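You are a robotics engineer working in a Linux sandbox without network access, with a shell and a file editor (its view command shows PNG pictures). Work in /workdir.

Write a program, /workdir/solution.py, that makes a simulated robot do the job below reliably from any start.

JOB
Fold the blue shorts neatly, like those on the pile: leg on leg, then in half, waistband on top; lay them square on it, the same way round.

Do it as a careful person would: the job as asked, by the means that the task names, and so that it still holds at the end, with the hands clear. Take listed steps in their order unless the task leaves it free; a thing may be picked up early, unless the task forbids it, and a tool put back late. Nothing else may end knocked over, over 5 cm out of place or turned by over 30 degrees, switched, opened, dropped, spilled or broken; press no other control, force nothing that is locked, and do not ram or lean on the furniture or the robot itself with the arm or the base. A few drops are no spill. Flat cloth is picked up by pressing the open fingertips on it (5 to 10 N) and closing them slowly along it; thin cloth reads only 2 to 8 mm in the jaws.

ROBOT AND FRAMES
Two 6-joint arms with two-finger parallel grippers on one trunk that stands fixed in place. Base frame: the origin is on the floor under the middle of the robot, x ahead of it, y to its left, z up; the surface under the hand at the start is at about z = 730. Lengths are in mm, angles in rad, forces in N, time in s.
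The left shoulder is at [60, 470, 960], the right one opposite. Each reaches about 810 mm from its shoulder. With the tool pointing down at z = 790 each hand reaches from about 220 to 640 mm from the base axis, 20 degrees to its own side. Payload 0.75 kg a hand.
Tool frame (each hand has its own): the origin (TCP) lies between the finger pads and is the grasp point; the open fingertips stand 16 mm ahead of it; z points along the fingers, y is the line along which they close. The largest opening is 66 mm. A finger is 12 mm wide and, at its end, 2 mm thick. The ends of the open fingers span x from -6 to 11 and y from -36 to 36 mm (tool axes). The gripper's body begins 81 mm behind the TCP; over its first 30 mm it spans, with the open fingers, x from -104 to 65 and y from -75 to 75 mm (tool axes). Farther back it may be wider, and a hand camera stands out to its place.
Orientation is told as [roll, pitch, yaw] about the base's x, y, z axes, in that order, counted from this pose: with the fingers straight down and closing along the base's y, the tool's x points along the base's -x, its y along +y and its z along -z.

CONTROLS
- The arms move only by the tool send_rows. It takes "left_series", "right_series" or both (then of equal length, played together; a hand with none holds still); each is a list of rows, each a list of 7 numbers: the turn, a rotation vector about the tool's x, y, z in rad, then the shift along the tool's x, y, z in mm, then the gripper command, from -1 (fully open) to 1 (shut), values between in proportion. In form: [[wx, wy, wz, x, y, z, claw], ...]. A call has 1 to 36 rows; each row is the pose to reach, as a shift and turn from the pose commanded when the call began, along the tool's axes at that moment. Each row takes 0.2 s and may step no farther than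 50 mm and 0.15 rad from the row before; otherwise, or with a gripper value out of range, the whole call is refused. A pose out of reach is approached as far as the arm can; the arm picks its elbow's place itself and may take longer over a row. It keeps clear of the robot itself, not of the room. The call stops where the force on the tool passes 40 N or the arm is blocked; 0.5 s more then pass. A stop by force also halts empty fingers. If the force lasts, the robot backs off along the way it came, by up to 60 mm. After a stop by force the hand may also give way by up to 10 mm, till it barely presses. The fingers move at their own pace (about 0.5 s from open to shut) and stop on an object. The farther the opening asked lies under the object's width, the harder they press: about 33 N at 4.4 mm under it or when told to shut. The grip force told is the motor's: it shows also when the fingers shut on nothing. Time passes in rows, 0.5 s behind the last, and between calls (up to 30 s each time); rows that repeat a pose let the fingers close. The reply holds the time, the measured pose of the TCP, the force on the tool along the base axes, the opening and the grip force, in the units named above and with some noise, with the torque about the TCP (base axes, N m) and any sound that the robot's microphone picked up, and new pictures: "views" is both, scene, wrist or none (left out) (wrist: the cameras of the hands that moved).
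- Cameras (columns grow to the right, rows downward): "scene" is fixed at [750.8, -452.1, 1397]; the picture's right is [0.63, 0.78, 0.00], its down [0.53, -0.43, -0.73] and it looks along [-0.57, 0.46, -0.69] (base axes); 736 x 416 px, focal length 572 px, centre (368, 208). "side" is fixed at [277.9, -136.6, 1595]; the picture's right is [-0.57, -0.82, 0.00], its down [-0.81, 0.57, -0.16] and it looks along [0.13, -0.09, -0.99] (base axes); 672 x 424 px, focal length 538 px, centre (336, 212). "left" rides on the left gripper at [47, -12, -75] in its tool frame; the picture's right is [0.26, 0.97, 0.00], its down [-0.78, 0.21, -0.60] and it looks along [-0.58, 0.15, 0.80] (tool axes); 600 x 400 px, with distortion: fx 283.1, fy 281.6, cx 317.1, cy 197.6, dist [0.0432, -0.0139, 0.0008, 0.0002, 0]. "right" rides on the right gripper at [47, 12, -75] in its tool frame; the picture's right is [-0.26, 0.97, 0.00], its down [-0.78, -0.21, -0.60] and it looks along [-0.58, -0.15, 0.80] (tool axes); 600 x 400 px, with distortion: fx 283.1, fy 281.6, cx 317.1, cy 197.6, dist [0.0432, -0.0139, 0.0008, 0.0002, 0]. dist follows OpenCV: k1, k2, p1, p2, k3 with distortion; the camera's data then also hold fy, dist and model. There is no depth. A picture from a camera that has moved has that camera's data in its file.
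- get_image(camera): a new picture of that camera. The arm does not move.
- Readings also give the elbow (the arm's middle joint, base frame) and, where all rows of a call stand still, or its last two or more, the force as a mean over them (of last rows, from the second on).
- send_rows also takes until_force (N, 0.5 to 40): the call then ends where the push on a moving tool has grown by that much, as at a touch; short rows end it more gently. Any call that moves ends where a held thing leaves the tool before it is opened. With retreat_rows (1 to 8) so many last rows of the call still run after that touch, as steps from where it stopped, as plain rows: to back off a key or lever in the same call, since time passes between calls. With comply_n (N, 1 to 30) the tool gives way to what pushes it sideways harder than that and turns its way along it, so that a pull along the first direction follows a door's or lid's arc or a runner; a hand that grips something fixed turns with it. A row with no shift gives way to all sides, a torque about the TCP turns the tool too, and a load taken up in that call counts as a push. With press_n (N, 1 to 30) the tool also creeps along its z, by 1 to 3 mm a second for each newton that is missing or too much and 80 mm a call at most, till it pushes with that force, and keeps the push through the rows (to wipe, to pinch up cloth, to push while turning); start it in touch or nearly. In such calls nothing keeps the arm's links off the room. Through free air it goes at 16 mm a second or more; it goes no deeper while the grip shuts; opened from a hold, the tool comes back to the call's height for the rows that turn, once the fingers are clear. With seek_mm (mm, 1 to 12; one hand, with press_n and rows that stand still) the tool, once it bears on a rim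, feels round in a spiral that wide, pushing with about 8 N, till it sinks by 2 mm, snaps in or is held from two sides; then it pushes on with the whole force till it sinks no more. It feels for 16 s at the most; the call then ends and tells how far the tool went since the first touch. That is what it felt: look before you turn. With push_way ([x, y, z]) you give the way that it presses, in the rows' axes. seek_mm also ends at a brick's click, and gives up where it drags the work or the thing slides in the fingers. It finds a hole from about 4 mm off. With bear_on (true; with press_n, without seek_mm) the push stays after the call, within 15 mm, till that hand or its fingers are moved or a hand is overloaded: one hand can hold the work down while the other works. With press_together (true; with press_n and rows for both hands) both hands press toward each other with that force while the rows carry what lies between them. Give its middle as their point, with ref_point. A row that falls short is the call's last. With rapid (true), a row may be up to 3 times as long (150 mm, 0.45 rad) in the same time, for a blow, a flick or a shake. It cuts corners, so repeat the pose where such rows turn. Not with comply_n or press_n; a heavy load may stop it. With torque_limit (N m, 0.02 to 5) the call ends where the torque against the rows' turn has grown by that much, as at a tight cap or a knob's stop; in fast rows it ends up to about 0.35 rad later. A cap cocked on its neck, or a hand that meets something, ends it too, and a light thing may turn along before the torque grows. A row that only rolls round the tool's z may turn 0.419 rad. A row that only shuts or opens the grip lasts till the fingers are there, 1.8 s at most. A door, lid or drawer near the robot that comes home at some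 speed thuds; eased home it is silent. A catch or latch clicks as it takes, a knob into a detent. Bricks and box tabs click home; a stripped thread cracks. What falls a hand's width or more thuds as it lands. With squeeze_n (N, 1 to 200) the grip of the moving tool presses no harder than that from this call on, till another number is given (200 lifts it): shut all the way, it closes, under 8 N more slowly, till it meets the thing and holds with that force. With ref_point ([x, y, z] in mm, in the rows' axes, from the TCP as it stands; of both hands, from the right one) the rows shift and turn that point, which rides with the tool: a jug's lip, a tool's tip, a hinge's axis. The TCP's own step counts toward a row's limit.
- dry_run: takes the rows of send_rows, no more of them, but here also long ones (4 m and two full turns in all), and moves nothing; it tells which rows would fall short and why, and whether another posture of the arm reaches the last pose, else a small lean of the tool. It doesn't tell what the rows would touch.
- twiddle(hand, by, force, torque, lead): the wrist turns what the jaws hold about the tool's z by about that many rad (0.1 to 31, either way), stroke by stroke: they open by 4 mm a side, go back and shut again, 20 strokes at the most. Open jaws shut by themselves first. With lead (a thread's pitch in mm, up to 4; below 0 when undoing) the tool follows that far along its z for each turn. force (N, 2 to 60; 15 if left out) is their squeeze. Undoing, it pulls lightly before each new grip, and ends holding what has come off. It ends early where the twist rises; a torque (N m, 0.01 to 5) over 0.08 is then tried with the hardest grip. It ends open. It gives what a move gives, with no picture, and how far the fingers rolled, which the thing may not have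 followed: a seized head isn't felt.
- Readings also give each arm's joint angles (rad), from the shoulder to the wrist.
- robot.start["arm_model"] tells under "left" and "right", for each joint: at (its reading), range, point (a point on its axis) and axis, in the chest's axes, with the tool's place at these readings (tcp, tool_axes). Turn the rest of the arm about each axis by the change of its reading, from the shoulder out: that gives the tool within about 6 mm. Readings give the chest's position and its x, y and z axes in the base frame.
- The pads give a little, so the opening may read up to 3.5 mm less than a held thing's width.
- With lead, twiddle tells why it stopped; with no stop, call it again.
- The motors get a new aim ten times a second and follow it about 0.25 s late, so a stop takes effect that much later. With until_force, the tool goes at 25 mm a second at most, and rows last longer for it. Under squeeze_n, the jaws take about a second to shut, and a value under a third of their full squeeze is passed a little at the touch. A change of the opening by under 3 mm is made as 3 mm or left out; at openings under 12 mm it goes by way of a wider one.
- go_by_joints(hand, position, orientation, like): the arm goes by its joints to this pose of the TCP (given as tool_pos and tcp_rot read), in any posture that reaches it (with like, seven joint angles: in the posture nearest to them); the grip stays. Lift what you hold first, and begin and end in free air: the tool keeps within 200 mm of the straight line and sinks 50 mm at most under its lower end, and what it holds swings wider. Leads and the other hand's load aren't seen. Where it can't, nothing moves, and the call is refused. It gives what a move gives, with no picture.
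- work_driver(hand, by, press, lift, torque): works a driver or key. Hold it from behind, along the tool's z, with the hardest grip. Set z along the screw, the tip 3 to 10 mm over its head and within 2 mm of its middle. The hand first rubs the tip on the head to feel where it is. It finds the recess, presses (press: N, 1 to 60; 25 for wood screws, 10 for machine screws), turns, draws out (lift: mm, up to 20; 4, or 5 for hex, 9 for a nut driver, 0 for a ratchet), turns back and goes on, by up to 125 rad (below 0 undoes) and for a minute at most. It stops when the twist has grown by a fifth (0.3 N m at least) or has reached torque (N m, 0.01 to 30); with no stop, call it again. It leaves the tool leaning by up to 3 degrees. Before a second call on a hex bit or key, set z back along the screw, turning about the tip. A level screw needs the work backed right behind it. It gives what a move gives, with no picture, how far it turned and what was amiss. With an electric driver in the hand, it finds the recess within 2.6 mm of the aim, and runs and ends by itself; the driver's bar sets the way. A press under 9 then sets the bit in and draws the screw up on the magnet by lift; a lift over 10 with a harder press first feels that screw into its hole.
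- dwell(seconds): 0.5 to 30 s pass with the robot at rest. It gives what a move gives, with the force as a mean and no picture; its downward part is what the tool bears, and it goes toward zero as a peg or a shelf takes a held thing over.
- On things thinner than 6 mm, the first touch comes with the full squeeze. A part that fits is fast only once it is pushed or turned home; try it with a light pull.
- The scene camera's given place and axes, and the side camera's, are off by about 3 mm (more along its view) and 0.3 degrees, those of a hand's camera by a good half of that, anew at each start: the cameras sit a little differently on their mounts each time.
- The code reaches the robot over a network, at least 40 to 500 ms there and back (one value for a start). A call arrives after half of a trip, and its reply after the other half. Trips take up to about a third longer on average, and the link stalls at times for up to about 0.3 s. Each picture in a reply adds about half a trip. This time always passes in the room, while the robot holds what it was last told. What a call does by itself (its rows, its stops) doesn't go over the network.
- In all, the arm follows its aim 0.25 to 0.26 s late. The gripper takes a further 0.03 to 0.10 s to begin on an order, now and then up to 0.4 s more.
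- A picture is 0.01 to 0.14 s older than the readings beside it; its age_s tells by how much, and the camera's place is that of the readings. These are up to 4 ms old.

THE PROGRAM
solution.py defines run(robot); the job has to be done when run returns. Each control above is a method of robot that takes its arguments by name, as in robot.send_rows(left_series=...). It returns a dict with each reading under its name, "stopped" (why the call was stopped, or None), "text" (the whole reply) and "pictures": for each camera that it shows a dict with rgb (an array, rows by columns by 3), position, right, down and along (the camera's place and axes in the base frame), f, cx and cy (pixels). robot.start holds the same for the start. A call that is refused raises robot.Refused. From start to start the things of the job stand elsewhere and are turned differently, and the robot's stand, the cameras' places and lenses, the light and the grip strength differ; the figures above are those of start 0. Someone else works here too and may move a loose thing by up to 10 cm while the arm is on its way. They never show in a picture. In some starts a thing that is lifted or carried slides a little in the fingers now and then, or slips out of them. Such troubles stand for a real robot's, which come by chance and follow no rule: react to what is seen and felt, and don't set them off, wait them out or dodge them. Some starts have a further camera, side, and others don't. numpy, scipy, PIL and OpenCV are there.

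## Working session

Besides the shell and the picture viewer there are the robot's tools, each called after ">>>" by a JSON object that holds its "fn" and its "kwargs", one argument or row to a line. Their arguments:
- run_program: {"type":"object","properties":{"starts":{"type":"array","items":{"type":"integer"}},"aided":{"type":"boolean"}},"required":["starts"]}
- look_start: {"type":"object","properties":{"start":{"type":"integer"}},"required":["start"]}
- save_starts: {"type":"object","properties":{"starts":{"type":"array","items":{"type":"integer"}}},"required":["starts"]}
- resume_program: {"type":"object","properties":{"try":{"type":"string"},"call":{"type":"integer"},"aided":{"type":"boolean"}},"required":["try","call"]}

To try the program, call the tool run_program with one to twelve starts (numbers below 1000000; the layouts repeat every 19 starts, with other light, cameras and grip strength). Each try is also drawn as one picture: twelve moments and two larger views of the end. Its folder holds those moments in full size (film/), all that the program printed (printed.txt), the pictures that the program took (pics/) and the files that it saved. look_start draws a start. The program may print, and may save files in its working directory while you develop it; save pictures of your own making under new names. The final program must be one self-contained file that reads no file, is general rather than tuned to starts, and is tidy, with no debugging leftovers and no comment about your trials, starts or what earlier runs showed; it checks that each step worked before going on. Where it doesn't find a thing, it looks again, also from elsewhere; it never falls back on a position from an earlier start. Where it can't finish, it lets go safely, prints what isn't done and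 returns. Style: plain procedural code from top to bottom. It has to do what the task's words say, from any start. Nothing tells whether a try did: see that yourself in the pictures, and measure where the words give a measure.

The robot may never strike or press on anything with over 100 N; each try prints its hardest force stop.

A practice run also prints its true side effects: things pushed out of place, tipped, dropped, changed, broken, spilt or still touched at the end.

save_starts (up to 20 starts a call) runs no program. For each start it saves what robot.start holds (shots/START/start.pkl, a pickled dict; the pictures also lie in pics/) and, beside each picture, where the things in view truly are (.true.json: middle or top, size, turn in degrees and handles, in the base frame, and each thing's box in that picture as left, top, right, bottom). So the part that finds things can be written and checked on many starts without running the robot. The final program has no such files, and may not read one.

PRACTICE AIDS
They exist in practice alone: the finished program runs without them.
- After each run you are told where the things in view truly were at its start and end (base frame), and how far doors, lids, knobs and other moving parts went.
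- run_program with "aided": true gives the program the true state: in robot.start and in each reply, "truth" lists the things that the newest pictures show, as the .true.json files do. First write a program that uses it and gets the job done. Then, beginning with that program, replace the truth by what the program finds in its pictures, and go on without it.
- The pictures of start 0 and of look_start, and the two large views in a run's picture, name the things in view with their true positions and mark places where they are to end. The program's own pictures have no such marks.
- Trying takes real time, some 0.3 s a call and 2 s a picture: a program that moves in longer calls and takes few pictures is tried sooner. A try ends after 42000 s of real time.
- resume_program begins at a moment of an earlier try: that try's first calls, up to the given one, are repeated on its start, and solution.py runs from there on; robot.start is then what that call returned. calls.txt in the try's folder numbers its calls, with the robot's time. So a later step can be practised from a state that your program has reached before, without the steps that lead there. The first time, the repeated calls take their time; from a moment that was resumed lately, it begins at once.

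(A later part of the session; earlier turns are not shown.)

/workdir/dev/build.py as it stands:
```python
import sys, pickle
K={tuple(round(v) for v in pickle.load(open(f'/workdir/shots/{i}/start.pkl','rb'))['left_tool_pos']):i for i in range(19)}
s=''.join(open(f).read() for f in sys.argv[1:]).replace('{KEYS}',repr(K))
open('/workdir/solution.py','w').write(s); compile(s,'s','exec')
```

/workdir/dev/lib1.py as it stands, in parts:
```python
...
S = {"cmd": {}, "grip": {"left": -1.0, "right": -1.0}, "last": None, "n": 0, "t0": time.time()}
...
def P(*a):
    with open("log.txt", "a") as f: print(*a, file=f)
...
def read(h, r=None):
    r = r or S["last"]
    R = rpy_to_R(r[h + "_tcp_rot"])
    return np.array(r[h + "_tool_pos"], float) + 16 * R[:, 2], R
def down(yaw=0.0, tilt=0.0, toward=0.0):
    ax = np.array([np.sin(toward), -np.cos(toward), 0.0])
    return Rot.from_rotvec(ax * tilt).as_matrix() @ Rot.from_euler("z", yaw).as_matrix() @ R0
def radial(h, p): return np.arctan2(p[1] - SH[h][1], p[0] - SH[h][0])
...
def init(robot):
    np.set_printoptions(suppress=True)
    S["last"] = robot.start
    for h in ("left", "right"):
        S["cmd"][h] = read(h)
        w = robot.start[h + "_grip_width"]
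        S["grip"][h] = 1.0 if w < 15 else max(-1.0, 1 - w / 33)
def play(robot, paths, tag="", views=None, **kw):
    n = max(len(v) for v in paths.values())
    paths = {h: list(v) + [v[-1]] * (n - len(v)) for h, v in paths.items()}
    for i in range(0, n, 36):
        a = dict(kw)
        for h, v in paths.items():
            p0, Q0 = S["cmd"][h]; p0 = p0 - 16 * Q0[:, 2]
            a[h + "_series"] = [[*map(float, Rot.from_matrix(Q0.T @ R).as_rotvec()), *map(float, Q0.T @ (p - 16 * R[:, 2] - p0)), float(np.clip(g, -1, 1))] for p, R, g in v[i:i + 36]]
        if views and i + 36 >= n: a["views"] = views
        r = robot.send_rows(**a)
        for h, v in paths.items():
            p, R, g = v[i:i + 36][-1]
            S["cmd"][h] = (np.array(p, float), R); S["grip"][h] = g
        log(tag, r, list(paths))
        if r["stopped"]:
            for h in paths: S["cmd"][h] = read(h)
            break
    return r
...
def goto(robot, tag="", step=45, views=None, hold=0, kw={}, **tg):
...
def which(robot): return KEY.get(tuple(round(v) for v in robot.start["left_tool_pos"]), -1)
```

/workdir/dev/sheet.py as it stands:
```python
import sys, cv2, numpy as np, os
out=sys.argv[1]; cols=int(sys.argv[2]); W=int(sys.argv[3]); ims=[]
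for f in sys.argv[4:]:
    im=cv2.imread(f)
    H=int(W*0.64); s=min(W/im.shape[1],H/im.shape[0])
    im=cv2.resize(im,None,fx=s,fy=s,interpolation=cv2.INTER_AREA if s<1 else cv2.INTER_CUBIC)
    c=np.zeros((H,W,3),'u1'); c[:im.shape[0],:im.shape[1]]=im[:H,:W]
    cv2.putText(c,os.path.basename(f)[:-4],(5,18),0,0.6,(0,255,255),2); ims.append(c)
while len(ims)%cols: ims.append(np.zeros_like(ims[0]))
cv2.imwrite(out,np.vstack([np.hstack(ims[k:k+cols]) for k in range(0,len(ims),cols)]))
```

>>> {"fn": "run_program", "kwargs": {
  "starts": [0,4,12,8],
  "aided": true
}}

```text
start 0: the program ran to its end; ended at 63 s after 25 calls; force stops 0; side effects: none; picture: runs/006_start0/film.png
truly, at the start (base frame, mm): blue shorts middle [478.0, -110.0, 733.0], its own corners (two of the hem, then the upper outer ends) [[240.0, 207.0, 736.0], [240.0, -427.0, 736.0], [720.0, -308.0, 737.0], [719.0, 85.0, 740.0]], the middle of its top edge [720.0, -110.0, 732.0], 100% lying open; folded red shorts middle [492.0, -614.0, 754.0], turned -86.0 degrees; folded grey shorts middle [485.0, -614.0, 738.0], turned -89.0 degrees
truly, at the end (base frame, mm): blue shorts middle [579.0, 33.0, 734.0], its own corners (two of the hem, then the upper outer ends) [[223.0, 206.0, 735.0], [652.0, -328.0, 739.0], [868.0, -4.0, 737.0], [656.0, 317.0, 736.0]], the middle of its top edge [768.0, 153.0, 732.0], 88% lying open; short hedge middle [405.0, 445.0, 746.0], turned -92.0 degrees

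start 4: the program ran to its end; ended at 58 s after 25 calls; force stops 0; side effects: none; picture: runs/006_start4/film.png
truly, at the start (base frame, mm): blue shorts middle [428.0, 40.0, 733.0], its own corners (two of the hem, then the upper outer ends) [[190.0, 357.0, 736.0], [190.0, -277.0, 736.0], [670.0, -158.0, 737.0], [669.0, 235.0, 740.0]], the middle of its top edge [670.0, 40.0, 732.0], 100% lying open; folded red shorts middle [373.0, -480.0, 754.0], turned -88.0 degrees; folded grey shorts middle [366.0, -481.0, 738.0], turned -90.0 degrees
truly, at the end (base frame, mm): blue shorts middle [456.0, 148.0, 733.0], its own corners (two of the hem, then the upper outer ends) [[173.0, 400.0, 733.0], [290.0, -204.0, 733.0], [733.0, 16.0, 735.0], [618.0, 393.0, 739.0]], the middle of its top edge [680.0, 208.0, 732.0], 97% lying open; folded red shorts middle [373.0, -480.0, 754.0], turned -88.0 degrees; folded grey shorts middle [366.0, -481.0, 738.0], turned -90.0 degrees

start 12: the program ran to its end; ended at 56 s after 26 calls; force stops 0; side effects: none; picture: runs/006_start12/film.png
truly, at the start (base frame, mm): blue shorts middle [478.0, -60.0, 733.0], its own corners (two of the hem, then the upper outer ends) [[240.0, 257.0, 736.0], [240.0, -377.0, 736.0], [720.0, -258.0, 737.0], [719.0, 135.0, 740.0]], the middle of its top edge [720.0, -60.0, 732.0], 100% lying open
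truly, at the end (base frame, mm): blue shorts middle [420.0, 64.0, 739.0], its own corners (two of the hem, then the upper outer ends) [[300.0, -29.0, 731.0], [409.0, -214.0, 732.0], [527.0, 243.0, 754.0], [515.0, 309.0, 740.0]], the middle of its top edge [348.0, 289.0, 744.0], 46% lying open; short hedge middle [405.0, 495.0, 746.0], turned -92.0 degrees; short hedge middle [457.0, 490.0, 746.0], turned -93.0 degrees; folded red shorts middle [453.0, -583.0, 754.0], turned -91.0 degrees; short hedge middle [509.0, 500.0, 746.0], turned -88.0 degrees; folded grey shorts middle [445.0, -583.0, 738.0], turned -94.0 degrees; short hedge middle [561.0, 492.0, 746.0], turned -88.0 degrees; short hedge middle [613.0, 502.0, 746.0], turned -91.0 degrees

start 8: the program ran to its end; ended at 46 s after 27 calls; force stops 0; side effects: none; picture: runs/006_start8/film.png
truly, at the start (base frame, mm): blue shorts middle [428.0, -10.0, 733.0], its own corners (two of the hem, then the upper outer ends) [[190.0, 307.0, 736.0], [190.0, -327.0, 736.0], [670.0, -208.0, 737.0], [669.0, 185.0, 740.0]], the middle of its top edge [670.0, -10.0, 732.0], 100% lying open; folded red shorts middle [382.0, -509.0, 754.0], turned -86.0 degrees; folded grey shorts middle [375.0, -509.0, 738.0], turned -89.0 degrees
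truly, at the end (base frame, mm): blue shorts middle [436.0, 5.0, 732.0], its own corners (two of the hem, then the upper outer ends) [[200.0, 316.0, 732.0], [200.0, -313.0, 734.0], [675.0, -191.0, 735.0], [672.0, 201.0, 739.0]], the middle of its top edge [675.0, 7.0, 732.0], 100% lying open
```

```bash
cd /workdir; for s in 0 4 12 8; do echo == $s; grep -A3 -E "^\[[0-9]+\] (close|slide|up|over|lay|join)" runs/006_start$s/log.txt | grep -v "^--" | grep -vE "^\[[0-9]+\] (press|above|trim|open|park)" | cut -c1-150 | grep -v "^    T \[" ; grep -E "TEXT|unreach" runs/006_start$s/log.txt | cut -c1-220; done;  python3 dev/sheet.py pics/s.png 5 384 $(for s in 0 4 12 8; do ls runs/006_start$s/pics/*_side.png | tail -5; done)
```

```text
== 0
[4] close t=7.8 real=56 stop=None
    l tip=[615. 109. 732.] d=[ 2. -8.  0.] tilt=22 F=[-9.8, 6.7, 9.2] w=2.2 gf=33.2
[6] close t=15.7 real=202 stop=None
    r tip=[ 290. -259.  733.] d=[7. 2. 0.] tilt=1 F=[-1.7, -1.7, 10.3] w=5.0 gf=7.5
[7] slide t=20.6 real=279 stop=None
    l tip=[556. 280. 732.] d=[  5.  -6. -13.] tilt=1 F=[11.7, -5.2, 6.7] w=2.2 gf=33.2
    r tip=[ 587. -202.  740.] d=[-3.  3. -5.] tilt=2 F=[-12.5, -3.9, 2.6] w=5.0 gf=7.1
[14] close t=36.1 real=350 stop=None
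    l tip=[634. 278. 762.] d=[-55.  10.  -4.] tilt=10 F=[-11.3, 5.4, 1.3] w=0.0 gf=25.6
[16] close t=39.4 real=361 stop=None
    r tip=[243. 111. 814.] d=[ -30. -153.   -1.] tilt=47 F=[-1.1, 12.2, 6.1] w=0.0 gf=25.9
    TEXT right hand out of reach, approached as far as the arm can: row 5 (row 5: the arm would meet the robot's body; short by 0.0 mm and 0.0 rad)
[17] up t=46.2 real=376 stop=None
    l tip=[379. 366. 864.] d=[-57.  17.  -6.] tilt=2 F=[-0.2, 1.2, -3.6] w=0.0 gf=26.2
    r tip=[ 223. -195. 1017.] d=[ -30. -149.    7.] tilt=5 F=[2.1, 4.5, 1.6] w=0.0 gf=26.2
[19] over t=52.1 real=390 stop=None
    l tip=[752. 189. 866.] d=[-71.  25.  12.] tilt=64 F=[-8.6, 0.8, 3.7] w=0.0 gf=25.7
    r tip=[ 477. -317.  932.] d=[ -57. -153.    6.] tilt=3 F=[-6.8, -3.0, -1.6] w=0.0 gf=25.7
!! unreachable right [252.95785325 204.41033693 730.        ] -14.113960834304862
    TEXT right hand out of reach, approached as far as the arm can: row 14 (row 14: the arm would meet the robot's body; short by 25.0 mm and 0.035 rad)
    TEXT right hand out of reach, approached as far as the arm can: row 1 (row 1: the arm would meet the robot's body; short by 36.0 mm and 0.0 rad)
    TEXT right hand out of reach, approached as far as the arm can: row 1 (row 1: the arm would meet the robot's body; short by 0.0 mm and 0.0 rad)
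    TEXT right hand out of reach, approached as far as the arm can: row 5 (row 5: the arm would meet the robot's body; short by 0.0 mm and 0.0 rad)
!! unreachable left [822.97017357 164.07361212 854.        ] -25.852917603266803
    TEXT left hand out of reach, approached as far as the arm can: row 20 (row 20: the arm can't take that pose from this posture; short by 13.0 mm and 0.052 rad)
!! unreachable left [869.34984087 113.25662224 793.        ] -103.93500449427563
!! unreachable left [892.53967453  87.8481273  753.        ] -147.88040809511563
    TEXT left hand out of reach, approached as far as the arm can: row 5 (row 5: joint 2 at its end (1 is at the shoulder); short by 5.0 mm and 0.0 rad)
== 4
[4] close t=6.8 real=54 stop=None
    l tip=[563. 258. 732.] d=[ 0. -7.  1.] tilt=1 F=[-6.0, 0.9, 7.3] w=3.0 gf=33.5
[6] close t=9.8 real=113 stop=None
    r tip=[ 241. -110.  738.] d=[ 6.  4. -0.] tilt=1 F=[1.0, -0.8, 3.4] w=0.0 gf=18.0
[7] slide t=14.7 real=207 stop=None
    l tip=[503. 365. 732.] d=[  2.  -1. -13.] tilt=1 F=[9.5, -1.5, 1.4] w=3.0 gf=32.9
    r tip=[ 539. -122.  742.] d=[ 0.  3. -3.] tilt=2 F=[-13.5, -8.4, 1.5] w=0.0 gf=18.7
[14] close t=30.2 real=276 stop=None
    l tip=[534. 368. 810.] d=[-147.   31.   -5.] tilt=1 F=[-7.4, 2.5, 0.5] w=0.0 gf=25.9
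[16] close t=34.2 real=286 stop=None
    r tip=[208. 130. 812.] d=[  12. -452.  -32.] tilt=32 F=[1.0, 17.0, -1.5] w=0.0 gf=25.7
[17] up t=41.5 real=302 stop=None
    l tip=[207. 508. 802.] d=[-178.   39.  -68.] tilt=1 F=[5.1, 0.8, -0.1] w=0.0 gf=25.5
    r tip=[ 236. -317. 1020.] d=[  33. -390.   10.] tilt=21 F=[-0.3, 2.3, -4.2] w=0.0 gf=26.1
[19] over t=48.1 real=318 stop=None
    l tip=[484. 169. 788.] d=[-199.   32.  -66.] tilt=34 F=[-4.7, 3.3, 3.0] w=0.0 gf=25.9
    r tip=[ 285. -376.  923.] d=[  15. -373.   -3.] tilt=15 F=[-1.1, -0.3, 1.4] w=0.0 gf=25.8
    TEXT right hand out of reach, approached as far as the arm can: row 1 (row 1: the arm would meet the robot's body; short by 3.0 mm and 0.0 rad)
    TEXT right hand out of reach, approached as far as the arm can: row 1 (row 1: the arm would meet the robot's body; short by 0.0 mm and 0.0 rad)
!! unreachable right [200.53648734 388.09446074 730.        ] -234.56962179741868
    TEXT right hand out of reach, approached as far as the arm can: row 14 (row 14: joint 2 at its end (1 is at the shoulder); short by 15.0 mm and 0.017 rad)
    TEXT right hand out of reach, approached as far as the arm can: row 1 (row 1: joint 2 at its end (1 is at the shoulder); short by 38.0 mm and 0.0 rad)
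    TEXT left hand out of reach, approached as far as the arm can: row 29 (row 29: the arm would meet the robot's body; short by 26.0 mm and 0.07 rad)
!! unreachable left [705.8194912   36.58917419 753.        ] -22.645323423181594
    TEXT left hand out of reach, approached as far as the arm can: row 2 (row 2: the arm can't take that pose from this posture; short by 11.0 mm and 0.052 rad)
    TEXT left hand out of reach, approached as far as the arm can: row 12 (row 12: joint 5 at its end (1 is at the shoulder); short by 14.0 mm and 0.035 rad)
== 12
[4] close t=7.3 real=62 stop=None
    l tip=[616. 160. 733.] d=[ 4. -7. -0.] tilt=15 F=[-5.0, 1.8, 8.4] w=2.3 gf=33.0
[6] close t=11.2 real=124 stop=None
    r tip=[ 276. -118.  730.] d=[ 3.  2. -0.] tilt=1 F=[-2.4, -3.8, 12.9] w=5.1 gf=23.0
[7] slide t=15.6 real=196 stop=None
    l tip=[460. 355. 733.] d=[  7. -10. -12.] tilt=1 F=[8.4, -5.4, 4.7] w=2.3 gf=32.6
    r tip=[361. -65. 737.] d=[-2. -1. -8.] tilt=0 F=[-6.6, -8.3, 2.8] w=4.8 gf=21.9
[8] join t=17.5 real=230 stop=None
    r tip=[331. -23. 739.] d=[ 2. -2. -9.] tilt=0 F=[-4.9, -9.3, 2.2] w=4.8 gf=20.9
[15] close t=31.7 real=341 stop=None
    l tip=[659. 218. 739.] d=[ 9. -9. -0.] tilt=43 F=[-12.7, 6.3, 14.2] w=3.2 gf=32.7
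[17] close t=39.2 real=465 stop=None
    r tip=[320.  11. 730.] d=[ 7.  2. -0.] tilt=1 F=[-3.6, -8.3, 13.2] w=3.6 gf=13.6
[18] up t=44.6 real=555 stop=None
    l tip=[660. 185. 958.] d=[  0.  -2. -27.] tilt=31 F=[-12.2, 4.7, -3.7] w=3.0 gf=33.2
    r tip=[ 558. -186. 1051.] d=[ -2.   1. -14.] tilt=19 F=[-12.1, -6.7, -8.3] w=3.4 gf=12.2
[22] lay t=50.8 real=644 stop=None
    l tip=[349. 270. 738.] d=[17. -9. -9.] tilt=3 F=[9.1, -3.4, 14.3] w=2.7 gf=33.2
    r tip=[ 246. -102.  749.] d=[16.  0.  2.] tilt=1 F=[1.1, 2.0, 2.4] w=3.4 gf=12.9
!! unreachable left [651.51430451 222.07192126 730.        ] 6.3925390414494245
    TEXT right hand out of reach, approached as far as the arm can: row 13 (row 13: the arm would meet the robot's body; short by 15.0 mm and 0.0 rad)
== 8
[4] close t=6.3 real=47 stop=None
    l tip=[560. 207. 730.] d=[  3. -10.   1.] tilt=1 F=[-2.9, 0.7, 9.3] w=3.0 gf=33.3
[6] close t=8.5 real=90 stop=None
    r tip=[228. -67. 750.] d=[ 7.  3. -0.] tilt=1 F=[1.2, 1.5, 2.1] w=0.0 gf=25.3
[7] slide t=9.5 real=110 stop=None
    l tip=[561. 207. 736.] d=[ 158. -208.   -9.] tilt=1 F=[-11.2, 4.4, 1.3] w=3.0 gf=32.7
    r tip=[228. -67. 749.] d=[-85. -53.   4.] tilt=1 F=[0.9, 1.2, 1.8] w=0.0 gf=25.2
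[8] join t=11.4 real=146 stop=None
    r tip=[228. -16. 748.] d=[-51. -45.  -0.] tilt=1 F=[-2.7, -7.5, 1.4] w=0.0 gf=25.6
[15] close t=24.2 real=196 stop=None
    l tip=[ 482. -131.  782.] d=[-321. -268.  -12.] tilt=43 F=[7.8, -12.6, -3.3] w=0.0 gf=25.9
[17] close t=26.6 real=204 stop=None
    r tip=[122. -60. 834.] d=[-196. -119.   -0.] tilt=1 F=[-2.2, -2.5, 1.4] w=0.0 gf=26.1
[18] up t=34.5 real=225 stop=None
    l tip=[ 415.  -42. 1030.] d=[-241. -215.   45.] tilt=24 F=[-4.2, 6.5, -2.3] w=0.0 gf=25.9
    r tip=[ 177. -389. 1065.] d=[-387. -216.   -0.] tilt=22 F=[1.2, 2.6, 2.5] w=0.0 gf=25.1
[19] up t=35.3 real=230 stop=None
    l tip=[ 416.  -42. 1032.] d=[-240. -216.   47.] tilt=24 F=[-4.1, 5.3, -1.7] w=0.0 gf=26.0
    r tip=[ 177. -390. 1065.] d=[-386. -217.   -0.] tilt=22 F=[-0.3, 3.1, 4.2] w=0.0 gf=26.0
[23] lay t=40.7 real=248 stop=None
    l tip=[262. 172. 890.] d=[-67. -93. 143.] tilt=11 F=[4.1, -5.7, -1.2] w=0.0 gf=25.9
    r tip=[  35. -216.  835.] d=[-199. -126.   88.] tilt=1 F=[0.9, -5.1, 1.0] w=0.0 gf=25.4
    TEXT right hand out of reach, approached as far as the arm can: row 1 (row 1: the arm would meet the robot's body; short by 11.0 mm and 0.0 rad)
    TEXT right hand out of reach, approached as far as the arm can: row 1 (row 1: the arm would meet the robot's body; short by 0.0 mm and 0.0 rad)
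    TEXT right hand out of reach, approached as far as the arm can: row 1 (row 1: the arm would meet the robot's body; short by 6.0 mm and 0.0 rad)
    TEXT right hand out of reach, approached as far as the arm can: row 12 (row 12: joint 6 at its end (1 is at the shoulder); short by 22.0 mm and 0.035 rad)
!! unreachable left [653.00064423   6.83163758 730.        ] -55.5327001782876
    TEXT left hand out of reach, approached as far as the arm can: row 11 (row 11: joint 2 at its end (1 is at the shoulder); short by 21.0 mm and 0.035 rad) | right hand out of reach, approached as far as the arm can: r
    TEXT left hand out of reach, approached as far as the arm can: row 1 (row 1: joint 2 at its end (1 is at the shoulder); short by 39.0 mm and 0.0 rad) | right hand out of reach, approached as far as the arm can: row 1
    TEXT right hand out of reach, approached as far as the arm can: row 1 (row 1: the arm would meet the robot's body; short by 0.0 mm and 0.0 rad)
    TEXT left hand out of reach, approached as far as the arm can: row 35 (row 35: the arm is stretched; short by 5.0 mm and 0.017 rad)
    TEXT right hand out of reach, approached as far as the arm can: row 8 (row 8: the arm would meet the robot's body; short by 9.0 mm and 0.0 rad)
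    TEXT right hand out of reach, approached as far as the arm can: row 7 (row 7: joint 6 at its end (1 is at the shoulder); short by 10.0 mm and 0.035 rad)
```

View /workdir/pics/s.png

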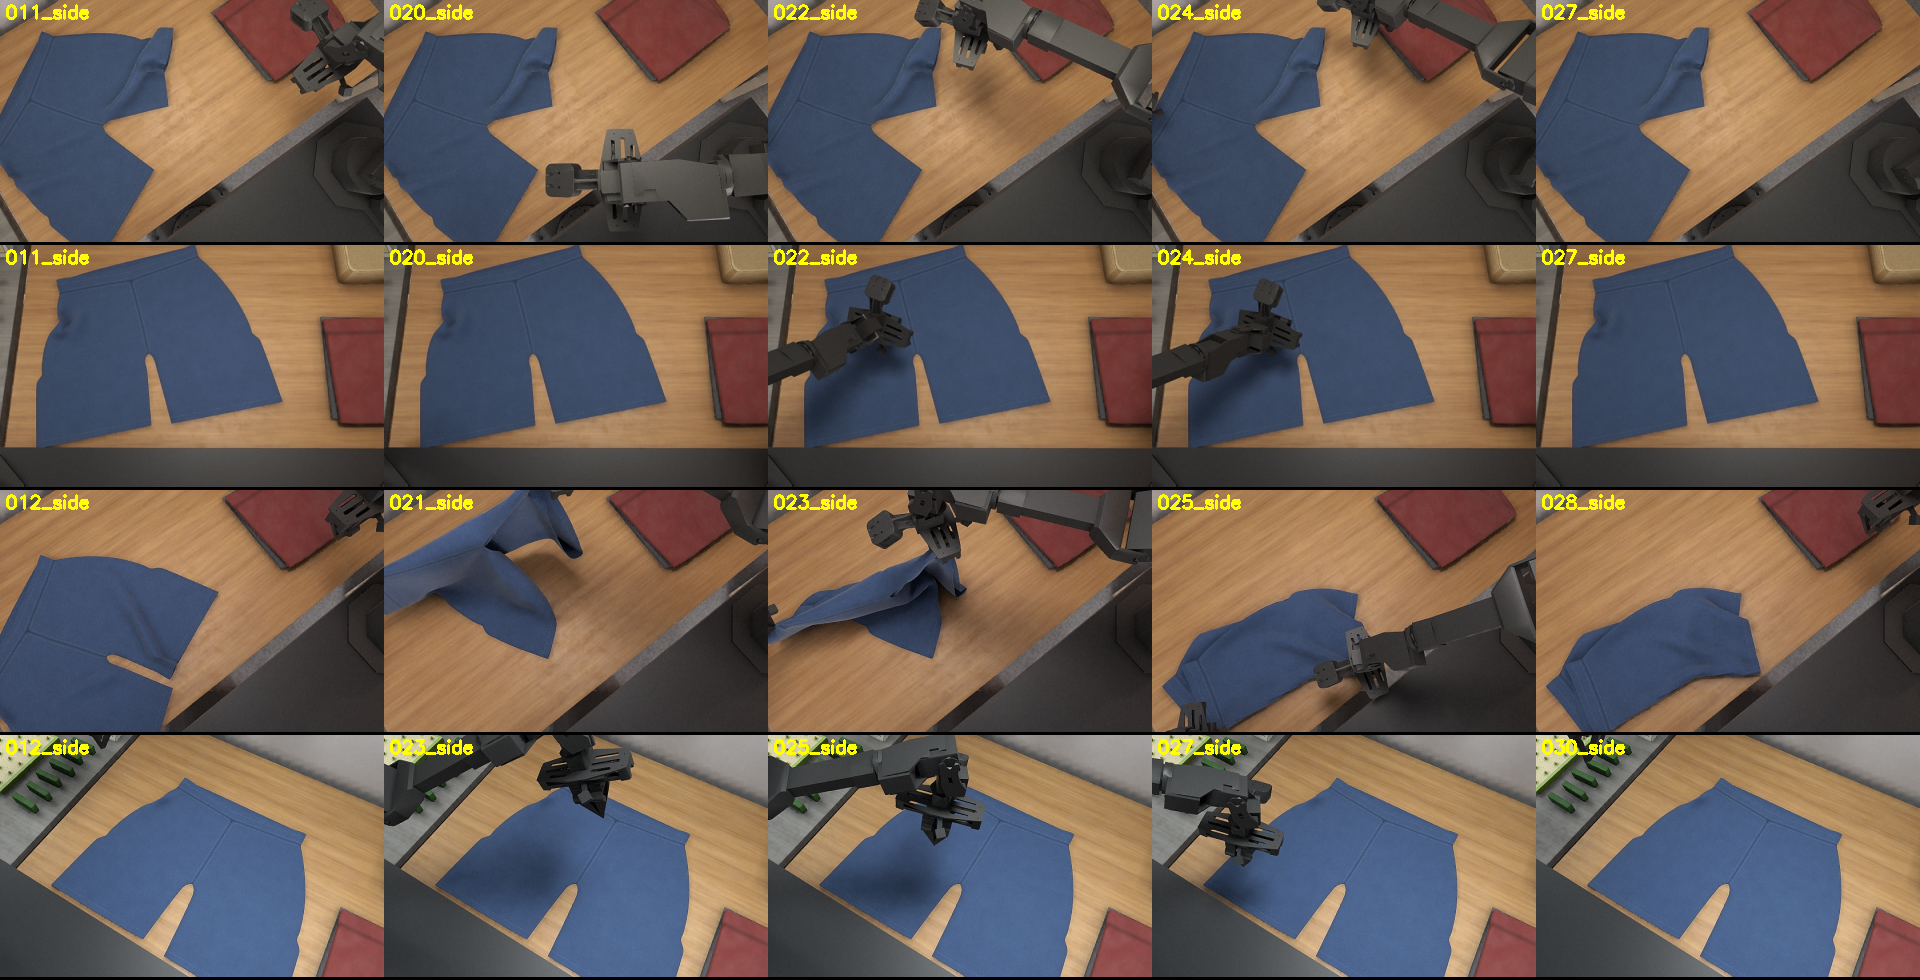

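```bash
cd /workdir; python3 - <<'E'
s=open('dev/lib1.py').read()
s=s.replace('''        if r["stopped"]:
            for h in paths''','''        if r["stopped"] or "out of reach" in r["text"]:
            for h in paths''')
open('dev/lib1.py','w').write(s)
E
cat > dev/e4.py <<'E'
def run(robot):
    init(robot); D = []
    poses = [([300, 400, 1100], -0.6, -0.2), ([300, 300, 1150], -0.9, 0.15), ([350, 200, 1100], 0.0, 0.0), ([450, 200, 1100], -1.4, 0.3), ([500, 250, 1050], -2.2, 0.0),
             ([330, 180, 950], -0.3, 0.0), ([560, 200, 900], 0.3, 0.1), ([600, 170, 830], 0.0, 0.4), ([330, 260, 830], 0.9, 0.0), ([330, 260, 830], -0.9, 0.0), ([300, 400, 1100], -0.6, -0.2)]
    for p, yaw, t in poses:
        pl = np.array(p, float); pr = pl * [1, -1, 1]
        r = goto(robot, "look", views="wrist", hold=2, left=[(pl, down(yaw, t, radial(L, pl)))], right=[(pr, down(-yaw, t, radial(Rr, pr)))])
        D.append(r)
    goto(robot, "away", left=[([250, 560, 1050], down(0))], right=[([250, -700, 1050], down(0))])
    D.append(robot.get_image(camera="scene")); D.append(robot.get_image(camera="side"))
    P(D[-1].keys(), D[-1]["text"])
    pickle.dump((robot.start, D), open("data.pkl", "wb"))
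    if which(robot) == 4:
        goto(robot, "m", right=[([400, -150, 900], down(0))])
        p0, Q0 = S["cmd"][Rr]; p0 = p0 - 16 * Q0[:, 2]
        for yaw in (0, 0.6, 1.2, 1.57, 2.4, 3.0):
            for t in (0, 0.25, 0.5):
                R = down(yaw, t, np.pi)
                rows = [[*map(float, Rot.from_matrix(Q0.T @ R).as_rotvec()), *map(float, Q0.T @ (np.array([x, -150, 730.0]) - 16 * R[:, 2] - p0)), -1.0] for x in range(330, 150, -10)]
                P(yaw, t, robot.dry_run(right_series=rows)["text"][:330])
E
python3 dev/build.py dev/lib1.py dev/e4.py
```

```text
(no output)
```

>>> {"fn": "run_program", "kwargs": {
  "starts": [4,8,12,15],
  "aided": true
}}

```text
start 4: the program ran to its end; ended at 49 s after 33 calls; force stops 0; side effects: none; picture: runs/007_start4/film.png
truly, at the start (base frame, mm): blue shorts middle [428.0, 40.0, 733.0], its own corners (two of the hem, then the upper outer ends) [[190.0, 357.0, 736.0], [190.0, -277.0, 736.0], [670.0, -158.0, 737.0], [669.0, 235.0, 740.0]], the middle of its top edge [670.0, 40.0, 732.0], 100% lying open; folded red shorts middle [373.0, -480.0, 754.0], turned -88.0 degrees; folded grey shorts middle [366.0, -481.0, 738.0], turned -90.0 degrees
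truly, at the end (base frame, mm): blue shorts middle [428.0, 40.0, 733.0], its own corners (two of the hem, then the upper outer ends) [[190.0, 357.0, 736.0], [190.0, -277.0, 736.0], [670.0, -158.0, 737.0], [669.0, 235.0, 740.0]], the middle of its top edge [670.0, 40.0, 732.0], 100% lying open; short hedge middle [355.0, 595.0, 746.0], turned -92.0 degrees; short hedge middle [407.0, 590.0, 746.0], turned -93.0 degrees; folded red shorts middle [373.0, -480.0, 754.0], turned -88.0 degrees; folded grey shorts middle [366.0, -481.0, 738.0], turned -90.0 degrees; short hedge middle [459.0, 600.0, 746.0], turned -88.0 degrees; short hedge middle [511.0, 592.0, 746.0], turned -88.0 degrees; short hedge middle [563.0, 602.0, 746.0], turned -91.0 degrees

start 8: the program ran to its end; ended at 33 s after 14 calls; force stops 0; side effects: none; picture: runs/007_start8/film.png
truly, at the start (base frame, mm): blue shorts middle [428.0, -10.0, 733.0], its own corners (two of the hem, then the upper outer ends) [[190.0, 307.0, 736.0], [190.0, -327.0, 736.0], [670.0, -208.0, 737.0], [669.0, 185.0, 740.0]], the middle of its top edge [670.0, -10.0, 732.0], 100% lying open; folded red shorts middle [382.0, -509.0, 754.0], turned -86.0 degrees; folded grey shorts middle [375.0, -509.0, 738.0], turned -89.0 degrees
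truly, at the end (base frame, mm): blue shorts middle [428.0, -10.0, 733.0], its own corners (two of the hem, then the upper outer ends) [[190.0, 307.0, 736.0], [190.0, -327.0, 736.0], [670.0, -208.0, 737.0], [669.0, 185.0, 740.0]], the middle of its top edge [670.0, -10.0, 732.0], 100% lying open; short hedge middle [355.0, 545.0, 746.0], turned -92.0 degrees; short hedge middle [407.0, 540.0, 746.0], turned -93.0 degrees; short hedge middle [459.0, 550.0, 746.0], turned -88.0 degrees; folded red shorts middle [382.0, -509.0, 754.0], turned -86.0 degrees; short hedge middle [511.0, 542.0, 746.0], turned -88.0 degrees; folded grey shorts middle [375.0, -509.0, 738.0], turned -89.0 degrees; short hedge middle [563.0, 552.0, 746.0], turned -91.0 degrees

start 12: the program ran to its end; ended at 33 s after 14 calls; force stops 0; side effects: none; picture: runs/007_start12/film.png
truly, at the start (base frame, mm): blue shorts middle [478.0, -60.0, 733.0], its own corners (two of the hem, then the upper outer ends) [[240.0, 257.0, 736.0], [240.0, -377.0, 736.0], [720.0, -258.0, 737.0], [719.0, 135.0, 740.0]], the middle of its top edge [720.0, -60.0, 732.0], 100% lying open
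truly, at the end (base frame, mm): blue shorts middle [478.0, -60.0, 733.0], its own corners (two of the hem, then the upper outer ends) [[240.0, 257.0, 736.0], [240.0, -377.0, 736.0], [720.0, -258.0, 737.0], [719.0, 135.0, 740.0]], the middle of its top edge [720.0, -60.0, 732.0], 100% lying open; short hedge middle [405.0, 495.0, 746.0], turned -92.0 degrees; short hedge middle [457.0, 490.0, 746.0], turned -93.0 degrees; folded red shorts middle [453.0, -583.0, 754.0], turned -91.0 degrees; folded grey shorts middle [445.0, -583.0, 738.0], turned -94.0 degrees; short hedge middle [509.0, 500.0, 746.0], turned -88.0 degrees

start 15: the program ran to its end; ended at 36 s after 14 calls; force stops 0; side effects: none; picture: runs/007_start15/film.png
truly, at the start (base frame, mm): blue shorts middle [428.0, -110.0, 733.0], its own corners (two of the hem, then the upper outer ends) [[190.0, 207.0, 736.0], [190.0, -427.0, 736.0], [670.0, -308.0, 737.0], [669.0, 85.0, 740.0]], the middle of its top edge [670.0, -110.0, 732.0], 100% lying open; folded red shorts middle [398.0, -656.0, 754.0], turned -91.0 degrees; folded grey shorts middle [389.0, -656.0, 738.0], turned -93.0 degrees
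truly, at the end (base frame, mm): blue shorts middle [428.0, -110.0, 733.0], its own corners (two of the hem, then the upper outer ends) [[190.0, 207.0, 736.0], [190.0, -427.0, 736.0], [670.0, -308.0, 737.0], [669.0, 85.0, 740.0]], the middle of its top edge [670.0, -110.0, 732.0], 100% lying open; folded red shorts middle [398.0, -656.0, 754.0], turned -91.0 degrees; short hedge middle [355.0, 445.0, 746.0], turned -92.0 degrees; folded grey shorts middle [389.0, -656.0, 738.0], turned -93.0 degrees; short hedge middle [407.0, 440.0, 746.0], turned -93.0 degrees; short hedge middle [459.0, 450.0, 746.0], turned -88.0 degrees; maze board middle [475.0, 685.0, 745.0], turned -90.0 degrees; short hedge middle [511.0, 442.0, 746.0], turned -88.0 degrees
```

```bash
cd /workdir; tail -20 runs/007_start4/log.txt | cut -c1-260; grep TEXT runs/007_start*/log.txt | cut -c1-200;  python3 dev/sheet.py pics/s.png 5 384 runs/007_start8/pics/0{01,02,03,04,05,06,07,08,09,10}_left.png runs/007_start12/pics/0{01,02,03,04,05,06,07,08,09,10}_right.png
```

```text
    r tip=[ 398. -153.  905.] d=[-2. -3.  5.] tilt=0 F=[-6.2, -6.3, 0.0] w=66.1 gf=0.0
    T [[190, 357, 736], [190, -277, 736], [670, -158, 737], [669, 235, 740]] neck [670  40 732] top 748.0
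0 0 right hand would fall short: row 11, 12, 13, 14, 15, 16, 17, 18 (row 11: the arm would meet the robot's body; short by 9.0 mm and 0.0 rad; no clear posture reaches the last pose from here)
0 0.25 right hand would fall short: row 14, 15, 16, 17, 18 (row 14: the arm would meet the robot's body; short by 8.0 mm and 0.0 rad; no clear posture reaches the last pose from here)
0 0.5 right hand would fall short: row 18 (row 18: the arm would meet the robot's body; short by 11.0 mm and 0.0 rad; no clear posture reaches the last pose from here)
0.6 0 right hand would fall short: row 11, 12, 13, 14, 15, 16, 17, 18 (row 11: the arm would meet the robot's body; short by 5.0 mm and 0.0 rad; no clear posture reaches the last pose from here)
0.6 0.25 right hand would fall short: row 13, 14, 15, 16, 17, 18 (row 13: the arm would meet the robot's body; short by 4.0 mm and 0.0 rad; no clear posture reaches the last pose from here)
0.6 0.5 right hand would fall short: row 15, 16, 17, 18 (row 15: the arm would meet the robot's body; short by 5.0 mm and 0.0 rad; no clear posture reaches the last pose from here)
1.2 0 right hand would fall short: row 10, 11, 12, 13, 14, 15, 16, 17, 18 (row 10: the arm would meet the robot's body; short by 10.0 mm and 0.0 rad; no clear posture reaches the last pose from here)
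1.2 0.25 right hand would fall short: row 13, 14, 15, 16, 17, 18 (row 13: the arm would meet the robot's body; short by 12.0 mm and 0.0 rad; no clear posture reaches the last pose from here)
1.2 0.5 right hand would fall short: row 14, 15, 16, 17, 18 (row 14: the arm would meet the robot's body; short by 4.0 mm and 0.0 rad; no clear posture reaches the last pose from here)
1.57 0 right hand would fall short: row 10, 11, 12, 13, 14, 15, 16, 17, 18 (row 10: the arm would meet the robot's body; short by 10.0 mm and 0.0 rad; no clear posture reaches the last pose from here)
1.57 0.25 right hand would fall short: row 13, 14, 15, 16, 17, 18 (row 13: the arm would meet the robot's body; short by 8.0 mm and 0.0 rad; no clear posture reaches the last pose from here)
1.57 0.5 right hand would fall short: row 15, 16, 17, 18 (row 15: the arm would meet the robot's body; short by 12.0 mm and 0.0 rad; no clear posture reaches the last pose from here)
2.4 0 right hand would fall short: row 11, 12, 13, 14, 15, 16, 17, 18 (row 11: the arm would meet the robot's body; short by 9.0 mm and 0.0 rad; no clear posture reaches the last pose from here)
2.4 0.25 right hand would fall short: row 13, 14, 15, 16, 17, 18 (row 13: the arm would meet the robot's body; short by 6.0 mm and 0.0 rad; no clear posture reaches the last pose from here)
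2.4 0.5 right hand would fall short: row 15, 16, 17, 18 (row 15: the arm would meet the robot's body; short by 8.0 mm and 0.0 rad; no clear posture reaches the last pose from here)
3.0 0 right hand would fall short: row 14, 15, 16, 17, 18 (row 14: the arm would meet the robot's body; short by 10.0 mm and 0.0 rad; no clear posture reaches the last pose from here)
3.0 0.25 right hand would fall short: row 16, 17, 18 (row 16: the arm would meet the robot's body; short by 12.0 mm and 0.0 rad; no clear posture reaches the last pose from here)
3.0 0.5 right hand would fall short: row 17, 18 (row 17: the arm would meet the robot's body; short by 6.0 mm and 0.0 rad; no clear posture reaches the last pose from here)[ WARN:0@0.035] global loadsave.cpp:275 findDecoder imread_('runs/007_start8/pics/004_left.png'): can't open/read file: check file path/integrity
Traceback (most recent call last):
  File "/workdir/dev/sheet.py", line 5, in <module>
    H=int(W*0.64); s=min(W/im.shape[1],H/im.shape[0])
                           ^^^^^^^^
AttributeError: 'NoneType' object has no attribute 'shape'
```

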